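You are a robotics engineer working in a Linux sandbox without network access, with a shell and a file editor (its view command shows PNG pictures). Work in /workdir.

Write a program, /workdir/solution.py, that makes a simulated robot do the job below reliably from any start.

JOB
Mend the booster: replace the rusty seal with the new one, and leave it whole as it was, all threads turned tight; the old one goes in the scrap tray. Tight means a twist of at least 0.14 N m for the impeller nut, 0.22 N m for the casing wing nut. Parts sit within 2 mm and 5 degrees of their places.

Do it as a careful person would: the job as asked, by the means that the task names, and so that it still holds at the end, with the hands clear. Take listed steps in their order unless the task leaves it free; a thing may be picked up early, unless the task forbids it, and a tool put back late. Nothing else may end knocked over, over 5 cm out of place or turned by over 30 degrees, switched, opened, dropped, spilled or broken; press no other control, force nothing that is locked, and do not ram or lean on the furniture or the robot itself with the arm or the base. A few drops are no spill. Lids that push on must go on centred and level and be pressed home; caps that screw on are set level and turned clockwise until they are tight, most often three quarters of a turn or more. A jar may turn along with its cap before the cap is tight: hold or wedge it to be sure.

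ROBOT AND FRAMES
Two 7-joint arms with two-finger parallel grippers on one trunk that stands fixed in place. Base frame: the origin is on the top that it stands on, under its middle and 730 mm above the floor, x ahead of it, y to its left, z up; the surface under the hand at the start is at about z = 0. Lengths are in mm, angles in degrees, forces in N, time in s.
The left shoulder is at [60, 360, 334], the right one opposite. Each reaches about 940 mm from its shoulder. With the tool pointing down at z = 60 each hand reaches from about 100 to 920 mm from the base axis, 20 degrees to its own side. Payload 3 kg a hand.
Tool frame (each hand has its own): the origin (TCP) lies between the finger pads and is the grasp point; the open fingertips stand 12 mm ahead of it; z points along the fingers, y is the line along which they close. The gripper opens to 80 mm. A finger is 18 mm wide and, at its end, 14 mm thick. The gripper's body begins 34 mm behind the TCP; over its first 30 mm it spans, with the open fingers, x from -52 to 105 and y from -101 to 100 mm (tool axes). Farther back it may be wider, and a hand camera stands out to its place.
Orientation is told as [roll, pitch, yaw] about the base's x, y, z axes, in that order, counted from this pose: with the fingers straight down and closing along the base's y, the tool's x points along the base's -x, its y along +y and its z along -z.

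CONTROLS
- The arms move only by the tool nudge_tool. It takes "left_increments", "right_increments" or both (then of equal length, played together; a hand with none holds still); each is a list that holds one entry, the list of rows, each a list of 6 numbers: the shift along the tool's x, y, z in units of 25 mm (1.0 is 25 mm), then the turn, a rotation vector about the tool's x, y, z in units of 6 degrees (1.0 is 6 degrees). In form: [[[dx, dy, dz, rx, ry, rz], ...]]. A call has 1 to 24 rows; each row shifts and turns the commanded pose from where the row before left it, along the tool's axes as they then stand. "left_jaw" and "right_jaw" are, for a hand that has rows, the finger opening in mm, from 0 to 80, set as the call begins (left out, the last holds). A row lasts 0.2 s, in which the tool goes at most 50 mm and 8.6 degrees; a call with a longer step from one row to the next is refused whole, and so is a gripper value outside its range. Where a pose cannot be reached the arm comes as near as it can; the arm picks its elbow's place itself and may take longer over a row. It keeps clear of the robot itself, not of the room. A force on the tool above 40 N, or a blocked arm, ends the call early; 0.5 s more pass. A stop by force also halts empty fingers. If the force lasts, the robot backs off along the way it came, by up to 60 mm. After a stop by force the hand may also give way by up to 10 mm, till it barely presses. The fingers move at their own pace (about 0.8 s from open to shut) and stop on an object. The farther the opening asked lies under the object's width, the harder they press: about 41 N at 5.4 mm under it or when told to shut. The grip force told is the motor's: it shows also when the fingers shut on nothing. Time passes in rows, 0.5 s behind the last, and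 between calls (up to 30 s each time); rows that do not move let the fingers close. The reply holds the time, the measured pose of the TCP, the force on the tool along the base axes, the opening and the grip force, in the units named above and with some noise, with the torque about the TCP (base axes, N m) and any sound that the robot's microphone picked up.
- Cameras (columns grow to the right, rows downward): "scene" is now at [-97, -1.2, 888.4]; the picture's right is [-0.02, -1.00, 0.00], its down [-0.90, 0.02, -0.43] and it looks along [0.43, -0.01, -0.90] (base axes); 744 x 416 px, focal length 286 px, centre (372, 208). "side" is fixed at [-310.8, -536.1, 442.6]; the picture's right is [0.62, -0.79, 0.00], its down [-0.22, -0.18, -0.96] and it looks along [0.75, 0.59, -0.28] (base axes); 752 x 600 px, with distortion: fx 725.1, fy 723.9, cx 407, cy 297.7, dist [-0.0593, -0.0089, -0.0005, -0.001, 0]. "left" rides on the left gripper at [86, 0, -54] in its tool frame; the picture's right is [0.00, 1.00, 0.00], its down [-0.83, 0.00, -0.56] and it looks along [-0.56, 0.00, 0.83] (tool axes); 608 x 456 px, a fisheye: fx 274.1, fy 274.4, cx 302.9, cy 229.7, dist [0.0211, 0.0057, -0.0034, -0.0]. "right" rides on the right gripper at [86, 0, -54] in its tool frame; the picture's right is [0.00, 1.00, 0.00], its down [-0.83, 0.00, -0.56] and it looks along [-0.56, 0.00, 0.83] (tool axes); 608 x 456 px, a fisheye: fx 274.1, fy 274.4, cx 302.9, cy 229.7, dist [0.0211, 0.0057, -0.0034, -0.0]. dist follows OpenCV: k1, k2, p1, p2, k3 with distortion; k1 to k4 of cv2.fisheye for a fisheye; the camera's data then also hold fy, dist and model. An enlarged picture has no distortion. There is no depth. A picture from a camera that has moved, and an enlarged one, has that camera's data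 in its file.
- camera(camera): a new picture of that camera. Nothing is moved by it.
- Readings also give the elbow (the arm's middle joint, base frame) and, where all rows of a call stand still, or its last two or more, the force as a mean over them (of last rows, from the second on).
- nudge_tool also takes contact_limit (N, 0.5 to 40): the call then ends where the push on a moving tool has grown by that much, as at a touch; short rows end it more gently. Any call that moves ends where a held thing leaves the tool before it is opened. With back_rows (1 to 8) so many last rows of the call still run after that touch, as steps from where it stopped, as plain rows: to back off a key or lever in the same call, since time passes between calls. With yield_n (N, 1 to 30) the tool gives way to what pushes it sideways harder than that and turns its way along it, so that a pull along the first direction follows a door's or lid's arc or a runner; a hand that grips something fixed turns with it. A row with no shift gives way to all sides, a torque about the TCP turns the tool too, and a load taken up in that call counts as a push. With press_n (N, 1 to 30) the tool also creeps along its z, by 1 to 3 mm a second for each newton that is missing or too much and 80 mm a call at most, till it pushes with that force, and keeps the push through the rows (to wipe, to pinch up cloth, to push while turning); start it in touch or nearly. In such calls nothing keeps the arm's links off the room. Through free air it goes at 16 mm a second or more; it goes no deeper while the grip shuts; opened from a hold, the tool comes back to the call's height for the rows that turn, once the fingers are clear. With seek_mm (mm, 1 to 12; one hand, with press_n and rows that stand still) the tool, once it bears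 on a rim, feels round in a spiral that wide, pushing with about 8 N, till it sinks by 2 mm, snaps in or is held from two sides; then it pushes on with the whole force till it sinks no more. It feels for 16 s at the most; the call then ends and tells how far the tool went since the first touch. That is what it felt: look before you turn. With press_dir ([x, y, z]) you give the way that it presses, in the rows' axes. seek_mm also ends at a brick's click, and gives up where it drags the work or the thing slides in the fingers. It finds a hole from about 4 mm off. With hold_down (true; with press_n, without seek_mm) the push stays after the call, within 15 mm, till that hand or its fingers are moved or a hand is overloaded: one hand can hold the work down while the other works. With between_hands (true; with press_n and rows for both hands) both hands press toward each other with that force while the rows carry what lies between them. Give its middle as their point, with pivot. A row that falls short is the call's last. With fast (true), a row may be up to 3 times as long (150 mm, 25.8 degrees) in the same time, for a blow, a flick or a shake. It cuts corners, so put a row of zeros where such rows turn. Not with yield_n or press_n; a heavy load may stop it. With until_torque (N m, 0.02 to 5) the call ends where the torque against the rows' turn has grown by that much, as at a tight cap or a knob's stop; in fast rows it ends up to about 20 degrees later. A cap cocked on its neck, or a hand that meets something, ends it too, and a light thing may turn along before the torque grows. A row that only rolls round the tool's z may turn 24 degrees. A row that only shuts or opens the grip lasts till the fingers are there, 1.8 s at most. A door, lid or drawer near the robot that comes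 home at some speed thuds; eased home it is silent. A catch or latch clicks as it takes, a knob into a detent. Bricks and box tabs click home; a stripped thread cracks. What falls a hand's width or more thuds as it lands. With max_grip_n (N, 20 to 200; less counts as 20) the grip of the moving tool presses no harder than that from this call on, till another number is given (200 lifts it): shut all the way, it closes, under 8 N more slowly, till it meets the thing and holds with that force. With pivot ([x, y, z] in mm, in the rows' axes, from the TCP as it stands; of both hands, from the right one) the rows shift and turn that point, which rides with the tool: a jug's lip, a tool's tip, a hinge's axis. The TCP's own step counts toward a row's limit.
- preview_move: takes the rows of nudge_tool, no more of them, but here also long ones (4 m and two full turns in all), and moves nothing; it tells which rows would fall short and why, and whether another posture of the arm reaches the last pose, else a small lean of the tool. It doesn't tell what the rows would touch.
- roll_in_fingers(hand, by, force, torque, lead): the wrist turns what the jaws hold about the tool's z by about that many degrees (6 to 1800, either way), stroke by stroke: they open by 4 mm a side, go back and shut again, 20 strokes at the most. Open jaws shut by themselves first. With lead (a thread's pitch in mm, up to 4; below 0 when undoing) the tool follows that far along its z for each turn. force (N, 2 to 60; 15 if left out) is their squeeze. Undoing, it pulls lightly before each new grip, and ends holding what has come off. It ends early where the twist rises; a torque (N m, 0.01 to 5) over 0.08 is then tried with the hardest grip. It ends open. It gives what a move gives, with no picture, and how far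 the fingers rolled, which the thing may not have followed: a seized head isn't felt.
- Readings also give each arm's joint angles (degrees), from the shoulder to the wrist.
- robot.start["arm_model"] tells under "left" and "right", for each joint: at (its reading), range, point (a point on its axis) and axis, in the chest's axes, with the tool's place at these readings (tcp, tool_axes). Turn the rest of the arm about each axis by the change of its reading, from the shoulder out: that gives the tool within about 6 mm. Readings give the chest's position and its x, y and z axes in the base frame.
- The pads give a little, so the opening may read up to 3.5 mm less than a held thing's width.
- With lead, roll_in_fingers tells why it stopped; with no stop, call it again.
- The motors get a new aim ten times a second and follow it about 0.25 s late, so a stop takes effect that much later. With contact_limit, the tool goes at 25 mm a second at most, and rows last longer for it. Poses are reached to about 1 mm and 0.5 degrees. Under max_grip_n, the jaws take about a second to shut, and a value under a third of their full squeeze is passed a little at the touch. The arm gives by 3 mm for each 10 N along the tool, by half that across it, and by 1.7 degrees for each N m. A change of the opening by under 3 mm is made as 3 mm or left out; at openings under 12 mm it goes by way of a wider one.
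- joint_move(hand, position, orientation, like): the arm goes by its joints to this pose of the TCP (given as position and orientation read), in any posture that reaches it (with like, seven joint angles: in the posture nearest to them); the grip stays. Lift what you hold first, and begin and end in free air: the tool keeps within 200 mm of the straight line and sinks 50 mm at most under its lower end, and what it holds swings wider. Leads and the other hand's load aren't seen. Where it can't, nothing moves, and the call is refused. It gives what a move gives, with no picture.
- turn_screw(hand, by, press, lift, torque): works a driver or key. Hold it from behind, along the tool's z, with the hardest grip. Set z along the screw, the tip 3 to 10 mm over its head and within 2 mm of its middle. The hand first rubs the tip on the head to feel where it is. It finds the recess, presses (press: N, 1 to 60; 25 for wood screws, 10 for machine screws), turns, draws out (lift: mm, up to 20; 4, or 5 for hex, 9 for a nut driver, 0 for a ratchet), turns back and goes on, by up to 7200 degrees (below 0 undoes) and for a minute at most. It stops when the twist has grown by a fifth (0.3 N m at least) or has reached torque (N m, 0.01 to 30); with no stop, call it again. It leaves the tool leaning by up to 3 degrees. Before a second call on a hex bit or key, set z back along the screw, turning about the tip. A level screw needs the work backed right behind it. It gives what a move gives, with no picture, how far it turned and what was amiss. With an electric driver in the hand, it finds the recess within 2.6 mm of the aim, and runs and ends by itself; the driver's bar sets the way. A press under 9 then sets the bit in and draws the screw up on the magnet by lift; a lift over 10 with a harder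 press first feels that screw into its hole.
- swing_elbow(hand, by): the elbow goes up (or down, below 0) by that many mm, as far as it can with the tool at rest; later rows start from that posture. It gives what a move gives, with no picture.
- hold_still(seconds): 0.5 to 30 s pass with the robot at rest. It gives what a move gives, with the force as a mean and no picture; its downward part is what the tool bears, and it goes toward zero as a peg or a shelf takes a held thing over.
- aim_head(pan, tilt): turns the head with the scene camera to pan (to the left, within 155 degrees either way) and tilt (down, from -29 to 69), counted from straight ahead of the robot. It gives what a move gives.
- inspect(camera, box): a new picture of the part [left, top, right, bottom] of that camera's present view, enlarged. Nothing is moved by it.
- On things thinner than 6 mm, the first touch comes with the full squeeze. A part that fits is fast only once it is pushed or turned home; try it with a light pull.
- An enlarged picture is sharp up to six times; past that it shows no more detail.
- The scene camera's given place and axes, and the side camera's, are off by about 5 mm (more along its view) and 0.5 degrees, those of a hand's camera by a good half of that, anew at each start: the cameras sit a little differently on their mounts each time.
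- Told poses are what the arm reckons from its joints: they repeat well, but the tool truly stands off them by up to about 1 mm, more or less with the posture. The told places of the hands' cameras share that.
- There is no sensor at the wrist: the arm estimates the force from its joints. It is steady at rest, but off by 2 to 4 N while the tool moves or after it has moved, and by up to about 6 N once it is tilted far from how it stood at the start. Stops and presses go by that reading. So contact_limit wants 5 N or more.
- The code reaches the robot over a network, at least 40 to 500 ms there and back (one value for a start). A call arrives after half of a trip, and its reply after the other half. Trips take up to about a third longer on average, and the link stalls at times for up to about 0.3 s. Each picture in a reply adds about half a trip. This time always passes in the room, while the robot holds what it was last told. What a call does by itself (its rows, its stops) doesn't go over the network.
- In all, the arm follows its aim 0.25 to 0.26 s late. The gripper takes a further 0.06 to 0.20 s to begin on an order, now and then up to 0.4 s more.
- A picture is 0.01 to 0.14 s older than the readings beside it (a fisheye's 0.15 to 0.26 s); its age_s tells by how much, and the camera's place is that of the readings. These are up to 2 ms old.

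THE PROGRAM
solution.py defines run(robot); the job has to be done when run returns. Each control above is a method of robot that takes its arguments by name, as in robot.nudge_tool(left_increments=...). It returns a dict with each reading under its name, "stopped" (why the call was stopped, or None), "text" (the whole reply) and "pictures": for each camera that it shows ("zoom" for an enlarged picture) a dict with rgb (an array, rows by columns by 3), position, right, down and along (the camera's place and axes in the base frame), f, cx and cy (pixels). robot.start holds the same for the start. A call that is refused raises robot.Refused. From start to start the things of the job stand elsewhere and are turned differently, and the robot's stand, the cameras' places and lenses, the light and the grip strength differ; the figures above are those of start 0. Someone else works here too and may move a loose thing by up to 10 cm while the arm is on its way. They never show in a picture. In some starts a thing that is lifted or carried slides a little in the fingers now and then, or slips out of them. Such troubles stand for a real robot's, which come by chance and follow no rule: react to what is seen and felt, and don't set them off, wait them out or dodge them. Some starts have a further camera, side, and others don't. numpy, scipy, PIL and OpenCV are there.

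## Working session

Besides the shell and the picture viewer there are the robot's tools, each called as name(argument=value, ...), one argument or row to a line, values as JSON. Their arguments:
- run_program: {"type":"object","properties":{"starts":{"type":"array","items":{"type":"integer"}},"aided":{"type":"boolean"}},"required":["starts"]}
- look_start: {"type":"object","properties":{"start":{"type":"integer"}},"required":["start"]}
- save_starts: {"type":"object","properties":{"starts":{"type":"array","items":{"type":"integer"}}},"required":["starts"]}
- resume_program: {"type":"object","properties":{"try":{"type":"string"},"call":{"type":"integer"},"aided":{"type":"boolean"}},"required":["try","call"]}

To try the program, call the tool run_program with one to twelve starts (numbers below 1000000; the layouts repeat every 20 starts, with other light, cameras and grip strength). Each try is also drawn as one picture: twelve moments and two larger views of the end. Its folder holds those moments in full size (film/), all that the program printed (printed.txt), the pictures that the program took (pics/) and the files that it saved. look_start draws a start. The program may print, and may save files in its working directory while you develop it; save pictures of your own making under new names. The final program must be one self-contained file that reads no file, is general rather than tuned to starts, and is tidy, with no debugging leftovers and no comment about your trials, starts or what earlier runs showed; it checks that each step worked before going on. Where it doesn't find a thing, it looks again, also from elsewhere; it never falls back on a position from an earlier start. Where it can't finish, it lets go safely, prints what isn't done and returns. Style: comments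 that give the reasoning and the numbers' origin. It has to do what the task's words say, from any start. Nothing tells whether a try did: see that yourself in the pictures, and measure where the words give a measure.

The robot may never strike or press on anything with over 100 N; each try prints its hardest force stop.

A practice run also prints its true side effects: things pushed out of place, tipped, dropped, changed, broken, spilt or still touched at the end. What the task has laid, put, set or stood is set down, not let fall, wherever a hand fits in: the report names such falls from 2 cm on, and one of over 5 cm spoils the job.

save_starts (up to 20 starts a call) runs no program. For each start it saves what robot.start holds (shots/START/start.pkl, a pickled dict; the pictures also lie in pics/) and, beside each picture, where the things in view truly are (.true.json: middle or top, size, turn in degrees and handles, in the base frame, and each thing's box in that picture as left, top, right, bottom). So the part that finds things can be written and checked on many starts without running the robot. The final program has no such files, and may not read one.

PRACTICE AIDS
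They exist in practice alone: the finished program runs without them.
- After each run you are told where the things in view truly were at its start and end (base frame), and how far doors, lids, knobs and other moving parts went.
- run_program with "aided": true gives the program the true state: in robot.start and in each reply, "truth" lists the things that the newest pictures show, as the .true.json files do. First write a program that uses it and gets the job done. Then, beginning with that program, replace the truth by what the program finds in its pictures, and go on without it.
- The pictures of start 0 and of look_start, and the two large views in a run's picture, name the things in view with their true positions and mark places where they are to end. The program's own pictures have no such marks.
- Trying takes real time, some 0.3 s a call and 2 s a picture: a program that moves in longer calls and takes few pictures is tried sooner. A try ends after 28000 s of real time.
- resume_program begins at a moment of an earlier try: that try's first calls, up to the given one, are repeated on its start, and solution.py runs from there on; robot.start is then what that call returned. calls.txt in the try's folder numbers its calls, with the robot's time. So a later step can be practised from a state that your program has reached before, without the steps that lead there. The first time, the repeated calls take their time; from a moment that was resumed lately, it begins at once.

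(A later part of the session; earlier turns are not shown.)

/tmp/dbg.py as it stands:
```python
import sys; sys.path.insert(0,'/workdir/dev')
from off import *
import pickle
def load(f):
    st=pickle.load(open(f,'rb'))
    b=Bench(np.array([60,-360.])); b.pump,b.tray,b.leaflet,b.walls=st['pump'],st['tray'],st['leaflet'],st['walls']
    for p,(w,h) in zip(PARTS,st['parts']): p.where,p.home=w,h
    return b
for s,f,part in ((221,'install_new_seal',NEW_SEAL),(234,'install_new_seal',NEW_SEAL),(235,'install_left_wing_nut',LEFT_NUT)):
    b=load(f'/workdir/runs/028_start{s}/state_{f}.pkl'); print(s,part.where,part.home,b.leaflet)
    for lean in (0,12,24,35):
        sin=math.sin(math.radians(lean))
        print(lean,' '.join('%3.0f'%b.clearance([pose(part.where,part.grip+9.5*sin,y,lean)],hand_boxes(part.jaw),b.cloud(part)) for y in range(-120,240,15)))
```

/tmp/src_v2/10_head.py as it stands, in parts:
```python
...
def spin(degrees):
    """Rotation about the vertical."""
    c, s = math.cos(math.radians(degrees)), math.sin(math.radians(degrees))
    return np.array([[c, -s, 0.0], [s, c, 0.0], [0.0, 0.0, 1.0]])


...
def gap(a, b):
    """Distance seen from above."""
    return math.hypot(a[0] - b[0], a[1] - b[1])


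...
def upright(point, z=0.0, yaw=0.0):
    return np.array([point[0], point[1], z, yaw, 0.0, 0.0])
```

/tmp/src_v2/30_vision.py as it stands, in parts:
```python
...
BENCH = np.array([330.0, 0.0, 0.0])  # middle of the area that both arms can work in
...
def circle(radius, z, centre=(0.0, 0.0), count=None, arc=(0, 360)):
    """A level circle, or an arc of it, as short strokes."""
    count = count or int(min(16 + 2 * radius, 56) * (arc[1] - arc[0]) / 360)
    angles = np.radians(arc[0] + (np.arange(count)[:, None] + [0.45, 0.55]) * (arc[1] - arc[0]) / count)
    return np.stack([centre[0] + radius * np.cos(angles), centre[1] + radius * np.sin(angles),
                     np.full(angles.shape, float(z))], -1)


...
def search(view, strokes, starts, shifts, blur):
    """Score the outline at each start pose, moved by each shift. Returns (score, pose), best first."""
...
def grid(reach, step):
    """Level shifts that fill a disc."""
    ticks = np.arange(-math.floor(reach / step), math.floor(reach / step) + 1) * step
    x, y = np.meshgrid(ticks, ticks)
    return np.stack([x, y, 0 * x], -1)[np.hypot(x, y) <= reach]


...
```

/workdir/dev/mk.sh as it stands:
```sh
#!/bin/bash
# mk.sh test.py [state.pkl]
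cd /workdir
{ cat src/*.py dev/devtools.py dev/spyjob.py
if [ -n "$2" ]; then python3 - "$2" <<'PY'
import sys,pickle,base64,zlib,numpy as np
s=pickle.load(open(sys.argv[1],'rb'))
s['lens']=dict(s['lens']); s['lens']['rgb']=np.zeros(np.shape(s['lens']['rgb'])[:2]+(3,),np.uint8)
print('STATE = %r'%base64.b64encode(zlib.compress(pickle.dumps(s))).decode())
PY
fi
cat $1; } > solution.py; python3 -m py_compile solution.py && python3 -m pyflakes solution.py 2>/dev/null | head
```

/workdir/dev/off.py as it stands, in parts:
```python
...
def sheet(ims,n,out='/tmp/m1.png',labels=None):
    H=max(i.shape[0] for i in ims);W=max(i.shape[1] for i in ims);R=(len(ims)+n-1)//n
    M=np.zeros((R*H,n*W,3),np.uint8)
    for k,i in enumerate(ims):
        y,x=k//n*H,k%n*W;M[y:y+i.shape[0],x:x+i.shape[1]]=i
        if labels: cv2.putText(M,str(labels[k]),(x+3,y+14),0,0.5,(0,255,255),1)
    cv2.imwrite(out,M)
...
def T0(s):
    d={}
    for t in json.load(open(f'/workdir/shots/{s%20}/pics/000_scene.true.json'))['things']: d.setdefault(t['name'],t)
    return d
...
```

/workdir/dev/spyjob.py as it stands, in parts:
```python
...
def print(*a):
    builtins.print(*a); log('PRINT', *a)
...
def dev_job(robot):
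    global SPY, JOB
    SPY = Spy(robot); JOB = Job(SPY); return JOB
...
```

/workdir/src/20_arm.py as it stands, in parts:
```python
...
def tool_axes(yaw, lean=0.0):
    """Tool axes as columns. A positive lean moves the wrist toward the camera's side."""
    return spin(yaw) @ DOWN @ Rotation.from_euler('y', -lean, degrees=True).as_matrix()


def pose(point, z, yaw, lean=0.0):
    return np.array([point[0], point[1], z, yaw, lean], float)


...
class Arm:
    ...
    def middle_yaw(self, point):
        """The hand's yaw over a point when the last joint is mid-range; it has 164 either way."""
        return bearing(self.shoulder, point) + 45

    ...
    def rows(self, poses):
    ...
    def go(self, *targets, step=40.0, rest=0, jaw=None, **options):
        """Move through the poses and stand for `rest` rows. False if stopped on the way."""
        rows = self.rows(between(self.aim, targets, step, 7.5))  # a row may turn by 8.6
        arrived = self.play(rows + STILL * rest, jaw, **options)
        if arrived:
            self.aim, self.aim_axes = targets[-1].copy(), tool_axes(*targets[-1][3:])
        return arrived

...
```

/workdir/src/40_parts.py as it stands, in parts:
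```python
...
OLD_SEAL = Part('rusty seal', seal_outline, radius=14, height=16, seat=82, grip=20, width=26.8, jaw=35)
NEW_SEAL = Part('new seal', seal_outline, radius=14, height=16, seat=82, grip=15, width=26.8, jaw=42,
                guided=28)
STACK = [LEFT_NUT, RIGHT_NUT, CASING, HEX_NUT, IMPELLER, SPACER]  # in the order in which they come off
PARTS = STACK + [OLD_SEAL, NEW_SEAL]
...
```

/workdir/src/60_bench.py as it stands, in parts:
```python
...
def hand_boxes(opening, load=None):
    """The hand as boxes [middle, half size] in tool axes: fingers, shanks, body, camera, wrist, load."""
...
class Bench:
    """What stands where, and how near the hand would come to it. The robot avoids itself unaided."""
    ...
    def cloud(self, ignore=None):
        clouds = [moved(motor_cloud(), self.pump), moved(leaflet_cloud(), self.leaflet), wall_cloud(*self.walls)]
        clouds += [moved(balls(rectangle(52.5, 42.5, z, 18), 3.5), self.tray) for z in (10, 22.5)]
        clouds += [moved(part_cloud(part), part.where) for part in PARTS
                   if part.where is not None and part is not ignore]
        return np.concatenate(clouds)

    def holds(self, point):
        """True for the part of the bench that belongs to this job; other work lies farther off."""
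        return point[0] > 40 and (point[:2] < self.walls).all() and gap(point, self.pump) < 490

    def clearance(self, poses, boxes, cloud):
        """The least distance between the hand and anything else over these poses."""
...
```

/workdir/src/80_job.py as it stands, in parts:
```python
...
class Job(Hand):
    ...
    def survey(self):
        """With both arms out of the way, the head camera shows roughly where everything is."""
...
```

```bash
cd /workdir; grep -h preview runs/028_start227/log.txt | grep -v 'every row' | cut -c1-330 | head -20; echo; grep -h preview runs/028_start232/log.txt | grep -v 'every row' | cut -c1-330 | head -8; python3 -c "
import pickle
s=pickle.load(open('shots/0/start.pkl','rb'));print(s['arm_model'])"
```

```text
  #25 preview right hand would fall short: row 18, 19, 20, 21, 22, 23, 24 (row 18: the arm would meet the other arm; short by 4.0 mm and 3.0 degrees; no clear posture reaches the last pose from here)
  #26 preview right hand would fall short: row 19, 20, 21, 22, 23, 24 (row 19: the arm would meet the other arm; short by 14.0 mm and 9.0 degrees; no clear posture reaches the last pose from here)
  #27 preview right hand would fall short: row 16, 17, 18, 19, 20, 21, 22, 23, 24 (row 16: the arm would meet the other arm; short by 7.0 mm and 5.0 degrees; no clear posture reaches the last pose from here)
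  #28 preview right hand would fall short: row 17, 18, 19, 20, 21, 22, 23, 24 (row 17: the arm would meet the other arm; short by 9.0 mm and 3.0 degrees; no clear posture reaches the last pose from here)
  #29 preview right hand would fall short: row 18, 19, 20, 21, 22, 23, 24 (row 18: the arm would meet the other arm; short by 4.0 mm and 1.0 degrees; no clear posture reaches the last pose from here)
  #30 preview right hand would fall short: row 16, 17, 18, 19, 20, 21, 22, 23, 24 (row 16: the arm would meet the other arm; short by 19.0 mm and 6.0 degrees; no clear posture reaches the last pose from here)
  #31 preview right hand would fall short: row 18, 19, 20, 21, 22, 23, 24 (row 18: the arm would meet the other arm; short by 5.0 mm and 3.0 degrees; no clear posture reaches the last pose from here)
  #32 preview right hand would fall short: row 18, 19, 20, 21, 22, 23, 24 (row 18: the arm would meet the other arm; short by 4.0 mm and 2.0 degrees; no clear posture reaches the last pose from here)
  #33 preview right hand would fall short: row 16, 17, 18, 19, 20, 21, 22, 23, 24 (row 16: the arm would meet the other arm; short by 14.0 mm and 7.0 degrees; no clear posture reaches the last pose from here)
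  #34 preview right hand would fall short: row 18, 19, 20, 21, 22, 23, 24 (row 18: the arm would meet the other arm; short by 4.0 mm and 1.0 degrees; no clear posture reaches the last pose from here)
  #35 preview right hand would fall short: row 19, 20, 21, 22, 23, 24 (row 19: the arm would meet the other arm; short by 19.0 mm and 4.0 degrees; no clear posture reaches the last pose from here)
  #36 preview right hand would fall short: row 16, 17, 18, 19, 20 (row 16: the arm would meet the other arm; short by 19.0 mm and 4.0 degrees; no clear posture reaches the last pose from here)
  #37 preview right hand would fall short: row 19, 20, 21, 22, 23, 24 (row 19: the arm would meet the other arm; short by 17.0 mm and 7.0 degrees; no clear posture reaches the last pose from here)
  #38 preview right hand would fall short: row 19, 20, 21, 22, 23, 24 (row 19: the arm would meet the other arm; short by 11.0 mm and 5.0 degrees; no clear posture reaches the last pose from here)
  #39 preview right hand would fall short: row 16, 17, 18, 19, 20, 21, 22, 23, 24 (row 16: the arm would meet the other arm; short by 6.0 mm and 3.0 degrees; no clear posture reaches the last pose from here)
  #40 preview right hand would fall short: row 21, 22, 23, 24 (row 21: the arm would meet the other arm; short by 4.0 mm and 0.0 degrees; no clear posture reaches the last pose from here; it does with the tool turned by [26.0, -15.0, 0.0] degrees about the base axes)
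  #41 preview right hand would fall short: row 20, 21, 22, 23, 24 (row 20: the arm would meet the other arm; short by 4.0 mm and 0.0 degrees; no clear posture reaches the last pose from here; it does with the tool turned by [26.0, -15.0, 0.0] degrees about the base axes)
  #42 preview right hand would fall short: row 17, 18, 19, 20 (row 17: the arm would meet the other arm; short by 16.0 mm and 2.0 degrees; no clear posture reaches the last pose from here; it does with the tool turned by [26.0, -15.0, 0.0] degrees about the base axes)
  #43 preview right hand would fall short: row 23, 24 (row 23: the arm would meet the other arm; short by 8.0 mm and 6.0 degrees; no clear posture reaches the last pose from here; it does with the tool turned by [0.0, 15.0, 0.0] degrees about the base axes)
  #44 preview right hand would fall short: row 21, 22, 23, 24 (row 21: the arm would meet the other arm; short by 11.0 mm and 9.0 degrees; no clear posture reaches the last pose from here; it does with the tool turned by [0.0, 15.0, 0.0] degrees about the base axes)

  #25 preview right hand would fall short: row 24 (row 24: the arm would meet the other arm; short by 5.0 mm and 2.0 degrees; no clear posture reaches the last pose from here; it does with the tool turned by [-11.0, 11.0, 0.0] degrees about the base axes)
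  #26 preview right hand would fall short: row 24 (row 24: the arm would meet the other arm; short by 6.0 mm and 2.0 degrees; no clear posture reaches the last pose from here; it does with the tool turned by [-11.0, 11.0, 0.0] degrees about the base axes)
  #27 preview right hand would fall short: row 19, 20 (row 19: the arm would meet the other arm; short by 7.0 mm and 3.0 degrees; no clear posture reaches the last pose from here; it does with the tool turned by [-11.0, 11.0, 0.0] degrees about the base axes)
  #28 preview right hand would fall short: row 24 (row 24: the arm would meet the other arm; short by 5.0 mm and 1.0 degrees; no clear posture reaches the last pose from here; it does with the tool turned by [4.0, 14.0, 0.0] degrees about the base axes)
  #29 preview right hand would fall short: row 24 (row 24: the arm would meet the other arm; short by 9.0 mm and 2.0 degrees; no clear posture reaches the last pose from here; it does with the tool turned by [4.0, 14.0, 0.0] degrees about the base axes)
  #30 preview right hand would fall short: row 19 (row 19: the arm would meet the other arm; short by 13.0 mm and 3.0 degrees; no clear posture reaches the last pose from here; it does with the tool turned by [4.0, 14.0, 0.0] degrees about the base axes)
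  #215 preview right hand would fall short: row 17, 18, 19, 20, 21, 22, 23, 24 (row 17: the arm would meet the other arm; short by 61.0 mm and 2.0 degrees; no clear posture reaches the last pose from here)
  #216 preview right hand would fall short: row 20, 21, 22, 23, 24 (row 20: the arm would meet the other arm; short by 41.0 mm and 0.0 degrees; no clear posture reaches the last pose from here; it does with the tool turned by [10.0, 28.0, 0.0] degrees about the base axes)
{'left': {'at': [0.97, -10.82, 1.74, 127.15, 0.35, 63.68, 2.52], 'range': [[-164.0, 164.0], [-99.0, 99.0], [-164.0, 164.0], [6.0, 174.0], [-164.0, 164.0], [-33.0, 179.0], [-209.0, 119.0]], 'point': [[60.0, 360.0, 0.0], [60.0, 360.0, 0.0], [0.7, 361.0, 310.4], [81.6, 357.1, 325.9], [462.0, 339.8, 229.5], [462.0, 339.8, 229.5], [549.9, 336.0, 122.5]], 'axis': [[0.0, 0.0, -1.0], [0.017, 0.9999, 0.0], [0.1877, -0.0032, -0.9822], [0.0468, 0.9989, 0.0057], [-0.8954, 0.0394, 0.4436], [0.0441, 0.999, 0.0002], [0.0002, -0.0002, 1.0]], 'slides': [False, False, False, False, False, False, False], 'tcp': [549.9, 336.0, 22.5], 'tool_axes': [[-1.0, 0.0002, 0.0002], [0.0002, 1.0, 0.0002], [-0.0002, 0.0002, -1.0]]}, 'right': {'at': [4.44, 3.66, 4.53, 114.57, -0.34, 61.74, 9.13], 'range': [[-164.0, 164.0], [-99.0, 99.0], [-164.0, 164.0], [6.0, 174.0], [-164.0, 164.0], [-33.0, 179.0], [-209.0, 119.0]], 'point': [[60.0, -360.0, 0.0], [60.0, -360.0, 0.0], [80.1, -358.4, 315.4], [161.4, -345.6, 310.1], [534.1, -286.3, 201.2], [534.1, -286.3, 201.2], [621.1, -272.4, 94.3]], 'axis': [[0.0, 0.0, 1.0], [-0.0774, 0.997, 0.0], [0.0636, 0.0049, 0.998], [-0.1557, 0.9878, 0.005], [0.87, 0.1395, -0.4729], [-0.1585, 0.9874, -0.0002], [0.0006, -0.0001, -1.0]], 'slides': [False, False, False, False, False, False, False], 'tcp': [621.1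, -272.4, -5.7], 'tool_axes': [[-1.0, 0.0003, -0.0006], [0.0003, 1.0, -0.0001], [0.0006, -0.0001, -1.0]]}}
```

```bash
cd /workdir; cat > dev/lay.py <<'E'
import sys; sys.path.insert(0,'/workdir/dev')
from off import *
def layout(s):
    d=T0(s); b=Bench(np.array([60,-360.]))
    c=d['impeller nut']['centre'] if 'impeller nut' in d else np.array(d['blue booster casing']['centre'])+[11.5,0,0]
    b.pump=upright(c); t=d['scrap tray']; b.tray=upright(t['top'],0,t['yaw'])
    l=d['booster pump leaflet']; y=l['yaw']+90; b.leaflet=upright(np.array(l['centre'])-spin(y)@[96.5,0,0],0,y)
    b.walls=b.pump[:2]+[440,600]
    for p in PARTS: p.where=p.home=None
    NEW_SEAL.where=upright(d['new seal']['centre'])
    for p in STACK+[OLD_SEAL]: p.where=upright(b.pump[:3]+[0,p.side,0],p.seat,0)
    return b
E
cat > /tmp/map.py <<'E'
import sys; sys.path.insert(0,'/workdir/dev')
from lay import *
ims=[]
for s in map(int,sys.argv[1:]):
    b=layout(s); cloud=b.cloud(); im=np.full((330,550,3),255,np.uint8)
    P=lambda p:(int((550-p[1])/2),int((660-p[0])/2))
    for c in cloud:
        if c[3]<100: cv2.circle(im,P(c),int(c[3]/2)+1,(150,150,150),-1)
    for sp in BENCH+grid(600,20):
        if not(sp[0]>60 and 305<gap(sp,b.shoulder)<790 and b.holds(sp)): continue
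        near=cloud[np.linalg.norm(cloud[:,:2]-sp[:2],axis=1)-cloud[:,3]<200]
        if len(near) and (np.linalg.norm(near[:,:2]-sp[:2],axis=1)-near[:,3]).min()<30: continue
        n=sum(b.clearance([pose(sp,14.5,y)],hand_boxes(39),near)>12 for y in range(0,360,30)) if len(near) else 12
        if n: cv2.circle(im,P(sp),4,(0,int(100+12*n),255-20*n),-1)
    for sh in((60,-360),(60,360)): cv2.circle(im,P(sh),60,(0,0,0),1)
    ims.append(im)
sheet(ims,3,labels=sys.argv[1:])
E
time python3 /tmp/map.py 7 12 1 14 17 19 15 10 11; python3 /tmp/dbg.py
```

```text
221 [ 379.82 -132.28    0.      0.      0.      0.  ] None [485.03  37.95   0.    -5.     0.     0.  ]
0 -11 -11  -6  -8  -8 -11 -10 -10 -10 -11 -11 -11 -11 -11  -1  -8  -7  -0   2 -10 -10 -11 -11 -11
12 -13 -11 -13 -14 -10 -11 -10 -10 -10 -11 -11 -11 -11 -11  -2 -11 -12  -8  -6 -14 -13 -13 -11 -11
24 -14 -12 -13 -14 -10 -11 -14 -10 -11 -11 -11 -11 -11  -4  -3 -14 -14 -14 -10 -14 -14 -14 -14 -14
35 -14 -14 -21 -15 -11 -11 -14 -11 -11 -11 -11 -11 -10  -4  -6 -14 -14 -14 -14 -14 -14 -14 -14 -14
234 [428.31 174.86   0.     0.     0.     0.  ] None [504.97 170.79   0.    -7.     0.     0.  ]
0 -12 -10 -10 -13 -14 -14 -14 -14  -1   3 -10 -14 -13 -10 -10 -13 -14 -14 -14 -14  -9  -8 -10 -11
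12 -14 -14  -9 -12 -10 -14 -14 -14 -10  -5 -10 -14 -14  -9 -14 -14 -14 -14 -14 -14 -14 -14 -14 -14
24 -14 -14 -13  -3   0 -10 -14 -14 -14 -10 -10 -14 -14 -11 -14 -14 -14 -14 -14 -14 -14 -14 -14 -14
35 -14 -14 -14   1   2  -9 -15 -14 -14 -20 -14 -19 -14 -20 -15 -14 -14 -19 -33 -40 -41 -34 -20 -14
235 [ 419.75 -254.74    0.   -119.85    0.      0.  ] [ 420.  -255.    14.5   60.     0. ] [387.17  71.18   0.    -2.     0.     0.  ]
0  15   2   3   4  21   1  -5   0   6  -3  -5  11  33  47  44  31  23   1  -5   0   6  -3  -5  11
12  18  -4 -12  -5   7 -13 -10  -0   6   1   1  23  44  59  65  54  42  18   2   2   6  -3 -11   2
24 -14 -14 -14 -14  -5 -14 -12  -2   7   2  13  36  56  70  74  65  54  34  11   4   6  -3 -14 -14
35 -14 -14 -14 -14 -12 -14 -14  -4   7   6  25  48  68  81  85  71  63  41  18   5   6 -14 -23 -14Traceback (most recent call last):
  File "/tmp/map.py", line 14, in <module>
    if n: cv2.circle(im,P(sp),4,(0,int(100+12*n),255-20*n),-1)
          ~~~~~~~~~~^^^^^^^^^^^^^^^^^^^^^^^^^^^^^^^^^^^^^^^^^^
cv2.error: OpenCV(4.12.0) :-1: error: (-5:Bad argument) in function 'circle'
> Overload resolution failed:
>  - Scalar value for argument 'color' is not numeric
>  - Scalar value for argument 'color' is not numeric


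real	0m0.389s
user	0m0.521s
sys	0m0.046s
```

View /tmp/m1.png

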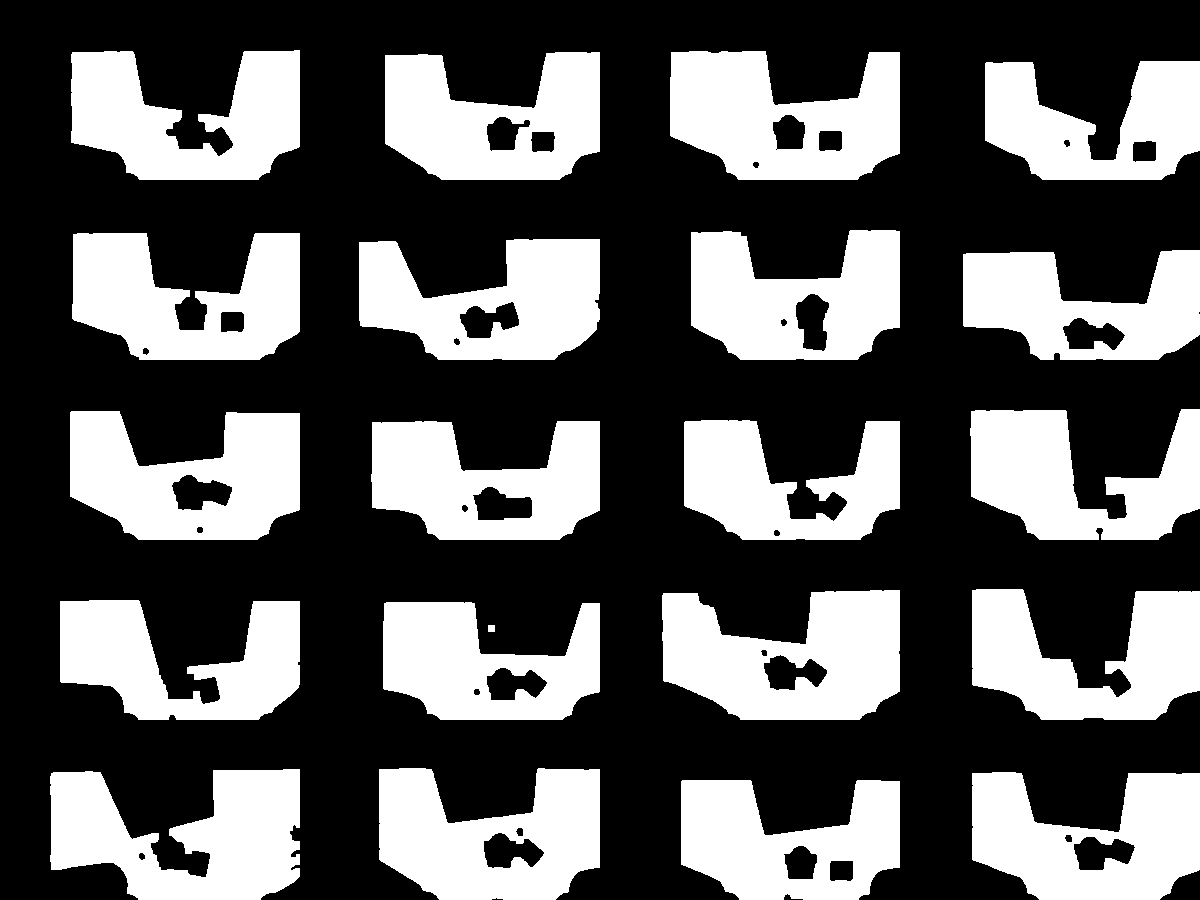

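```bash
cd /workdir; sed -i 's/n=sum(\(.*\)) if len(near)/n=int(sum(\1)) if len(near)/' /tmp/map.py; time python3 /tmp/map.py 7 12 1 14 17 19 15 10 11
```

```text
real	0m6.712s
user	0m6.774s
sys	0m0.030s
```

View /tmp/m1.png

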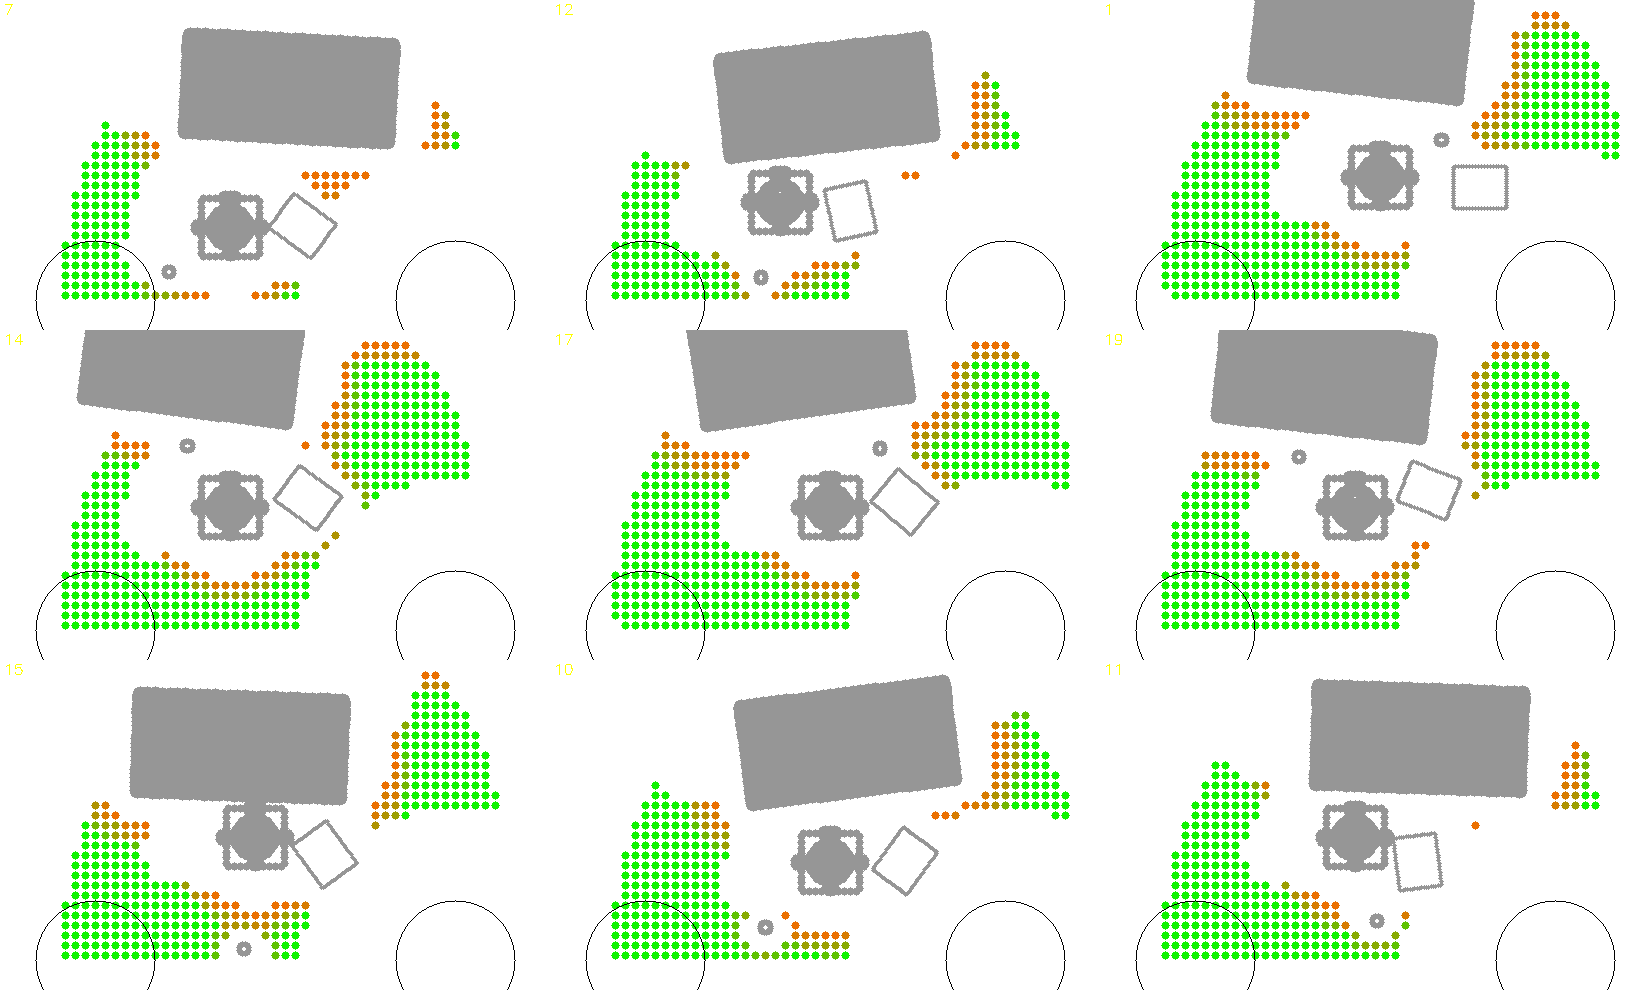

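```bash
cd /workdir; cat > dev/t30.py <<'E'
import re
def run(robot):
    job=dev_job(robot); job.survey(); arm=job.arm
    arm.go(pose((330,0),400,45),pose((330,0),300,90),rest=1)
    out=[]
    lines=[((330,0),(60,360)),((330,100),(60,360)),((330,200),(60,360)),((400,300),(60,360)),((200,0),(60,360)),((120,60),(60,360)),
           ((330,0),(-20,0)),((250,150),(-20,0)),((150,150),(-20,0)),((300,-100),(0,-20)),
           ((330,0),(330,560)),((330,0),(560,500)),((330,0),(240,560))]
    for z in (14.5,215):
        for a,b in lines:
            a,b=np.array(a,float),np.array(b,float)
            for off in range(-150,151,30):
                yaw=round(arm.middle_yaw((a+b)/2))+off
                poses=[pose(a,300,yaw),pose(a,z,yaw)]
                poses=[(arm.aim+poses[0])/2]+poses+[pose(a+(b-a)*(i+1)/21,z,yaw) for i in range(21)]
                t=robot.preview_move(right_increments=[arm.rows(poses)])['text']
                m=re.search(r'\(row (\d+): ([^;]*); short by ([\d.]+)',t)
                if m:
                    k=int(m.group(1))-1
                    out.append((z,yaw,poses[k][:2].tolist(),poses[k-1][:2].tolist(),m.group(2),float(m.group(3)),k))
                else: out.append((z,yaw,b.tolist(),b.tolist(),t[:60],0,24))
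    json.dump(out,open('map.json','w'))
E
dev/mk.sh dev/t30.py
```

```text
(no output)
```

run_program(
  starts=[7],
)

```text
start 7: the program ran to its end; ended at 64 s after 291 calls; force stops 0; side effects: none; picture: runs/029_start7/film.png
truly, at the start (base frame, mm): new seal middle [116.0, 212.0, 8.0], turned -98.0 degrees; blue booster casing middle [194.0, 90.0, 116.0], turned -90.0 degrees; impeller nut middle [205.0, 90.0, 125.0], turned -90.0 degrees; casing wing nut middle [205.0, 148.0, 137.0], turned -90.0 degrees; casing wing nut middle [205.0, 32.0, 137.0], turned -90.0 degrees; scrap tray top [208.0, -55.0, 4.0], turned -126.0 degrees; booster pump leaflet middle [483.0, -28.0, 133.0], turned -93.0 degrees
truly, at the end (base frame, mm): new seal middle [116.0, 212.0, 8.0], turned -98.0 degrees; blue booster casing middle [194.0, 90.0, 116.0], turned -90.0 degrees; impeller nut middle [205.0, 90.0, 125.0], turned -90.0 degrees; casing wing nut middle [205.0, 148.0, 137.0], turned -90.0 degrees; casing wing nut middle [205.0, 32.0, 137.0], turned -90.0 degrees; scrap tray top [208.0, -55.0, 4.0], turned -126.0 degrees; booster pump leaflet middle [483.0, -28.0, 133.0], turned -93.0 degrees; scrap tray middle [208.0, -55.0, 13.0], turned -126.0 degrees
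```

```bash
cd /workdir; cat > /tmp/map2.py <<'E'
import sys; sys.path.insert(0,'/workdir/dev')
from lay import *
from collections import Counter
o=json.load(open('/workdir/runs/029_start7/map.json'))
print(Counter((r[0],r[4][:50]) for r in o))
def dist(there,pt,zs):
    axes=tool_axes(*there[3:]);boxes=hand_boxes(80)
    c=np.array([[*pt,z] for z in zs])
    outside=np.abs(((c-there[:3])@axes)[:,None]-boxes[:,0])-boxes[:,1]
    return np.linalg.norm(np.maximum(outside,0),axis=2).min()
for z in (14.5,215):
  for i in range(13):
    rs=[r for r in o if r[0]==z][i*11:i*11+11]
    print(z,' '.join('%s%d,%d'%(r[4].split()[-2][0] if r[6]<24 else '+',*r[3]) for r in rs))
    if i<10: print('     ',' '.join('%d'%dist(pose(r[3],z,r[1]),(60,360) if i<6 else (0,0),range(0,400,20)) for r in rs))
E
python3 /tmp/map2.py
```

```text
Counter({(14.5, "the arm would meet the robot's body"): 96, (215, 'the arm would meet the other arm'): 69, (215, "the arm would meet the robot's body"): 41, (215, 'the arm is stretched'): 33, (14.5, 'the arm is stretched'): 29, (14.5, 'the arm would meet the other arm'): 16, (14.5, 'joint 1, 2 at its end (1 is at the shoulder)'): 2})
14.5 r188,188 r175,205 r188,188 r188,188 r162,222 r162,222 r162,222 r175,205 r188,188 r188,188 t265,85
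      115 82 112 101 85 108 94 82 112 101 246
14.5 r214,211 r188,236 r214,211 r214,211 r188,236 r175,248 r175,248 r188,236 r214,211 r214,211 r188,236
      109 77 106 105 79 93 92 77 106 105 79
14.5 r252,245 r227,260 r227,260 r240,253 r227,260 r201,276 r201,276 r201,276 r227,260 r240,253 r227,260
      118 107 80 107 82 86 102 80 80 107 82
14.5 o365,150 o365,150 o365,150 o365,150 o365,150 o365,150 o365,150 o365,150 o365,150 o365,150 o365,150
      264 274 256 267 258 289 306 274 256 267 258
14.5 r126,188 r133,171 r133,171 r120,205 r120,205 r120,205 r126,188 r133,171 r133,171 r126,188 r140,154
      81 95 92 69 99 96 81 95 92 85 115
14.5 r100,160 r120,60 r120,60 r91,202 r120,60 r120,60 r100,160 r100,160 r97,174 r100,160 r120,60
      90 204 192 79 243 218 90 102 76 111 200
14.5 r96,0 r146,0 r96,0 r130,0 r146,0 r130,0 r96,0 r96,0 r96,0 r130,0 r146,0
      21 41 21 17 45 17 21 34 21 17 45
14.5 r121,78 r95,64 r121,78 r70,50 r121,78 r134,85 r108,71 r70,50 r70,50 r70,50 r121,78
      35 34 39 10 31 57 22 14 23 10 31
14.5 r101,107 r52,64 o240,75 r77,85 r85,92 r101,107 r93,100 r52,64 o240,75 r60,71 o150,150
      33 4 153 34 17 46 23 4 170 23 99
14.5 r128,-54 r114,-50 r114,-50 r142,-58 r128,-54 r71,-39 r85,-42 r85,-42 r114,-50 r142,-58 r128,-54
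      33 32 25 50 29 6 33 25 25 50 29
14.5 i330,373 i330,373 i330,373 i330,373 i330,373 i330,373 i330,373 i330,373 i330,373 i330,373 i330,373
14.5 i472,309 i472,309 i472,309 i472,309 i472,309 i472,309 i472,309 i472,309 i472,309 i472,309 i472,309
14.5 o265,400 r274,346 o265,400 i265,400 i265,400 i265,400 i265,400 i265,400 i265,400 i265,400 t317,80
215 o175,205 o162,222 o175,205 o188,188 o175,205 o162,222 o162,222 o162,222 o188,188 o188,188 o188,188
      94 61 90 101 104 108 94 61 112 101 124
215 o188,236 o188,236 o188,236 o214,211 o201,223 o175,248 o175,248 o175,248 o201,223 o201,223 o201,223
      74 77 72 105 95 93 92 61 89 87 95
215 o214,268 o201,276 o201,276 o214,268 o214,268 o188,283 o175,291 o175,291 o214,268 o214,268 o214,268
      73 80 50 77 67 72 72 51 65 77 67
215 o365,150 o365,150 o365,150 o365,150 o365,150 o365,150 o365,150 o365,150 o365,150 o365,150 o365,150
      264 274 256 267 258 289 306 274 256 267 258
215 o126,188 o133,171 o146,137 o133,171 o126,188 o126,188 o126,188 o140,154 o146,137 o140,154 o133,171
      81 95 129 102 117 114 81 113 129 119 96
215 o97,174 o108,117 o105,131 o97,174 o97,174 o97,174 o102,145 o105,131 o105,131 o102,145 o102,145
      75 146 119 107 127 106 105 132 119 124 113
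215 r13,0 r96,0 r13,0 r46,0 r96,0 r46,0 r46,0 r46,0 r30,0 r63,0 r96,0
      0 0 0 0 0 0 0 0 0 0 0
215 r18,21 r70,50 r70,50 r18,21 r70,50 r82,57 r18,21 r31,28 r31,28 r31,28 r70,50
      0 14 0 0 0 0 0 0 0 0 0
215 r36,50 r44,57 o240,75 r12,28 r52,64 r60,71 r20,35 r28,42 o240,75 r20,35 o150,150
      0 0 153 0 0 0 0 0 170 0 99
215 r85,-42 r57,-35 r28,-27 r85,-42 r71,-39 r28,-27 r28,-27 r42,-31 r28,-27 r85,-42 r71,-39
      0 0 0 0 0 0 0 0 0 0 0
215 i330,373 i330,373 i330,373 i330,373 i330,373 i330,373 i330,373 i330,373 i330,373 i330,373 i330,373
215 i472,309 i472,309 i472,309 i472,309 i472,309 i472,309 i472,309 i472,309 i472,309 i472,309 i472,309
215 i265,400 i265,400 i265,400 i265,400 i265,400 i265,400 i265,400 i265,400 i265,400 i265,400 i265,400
```

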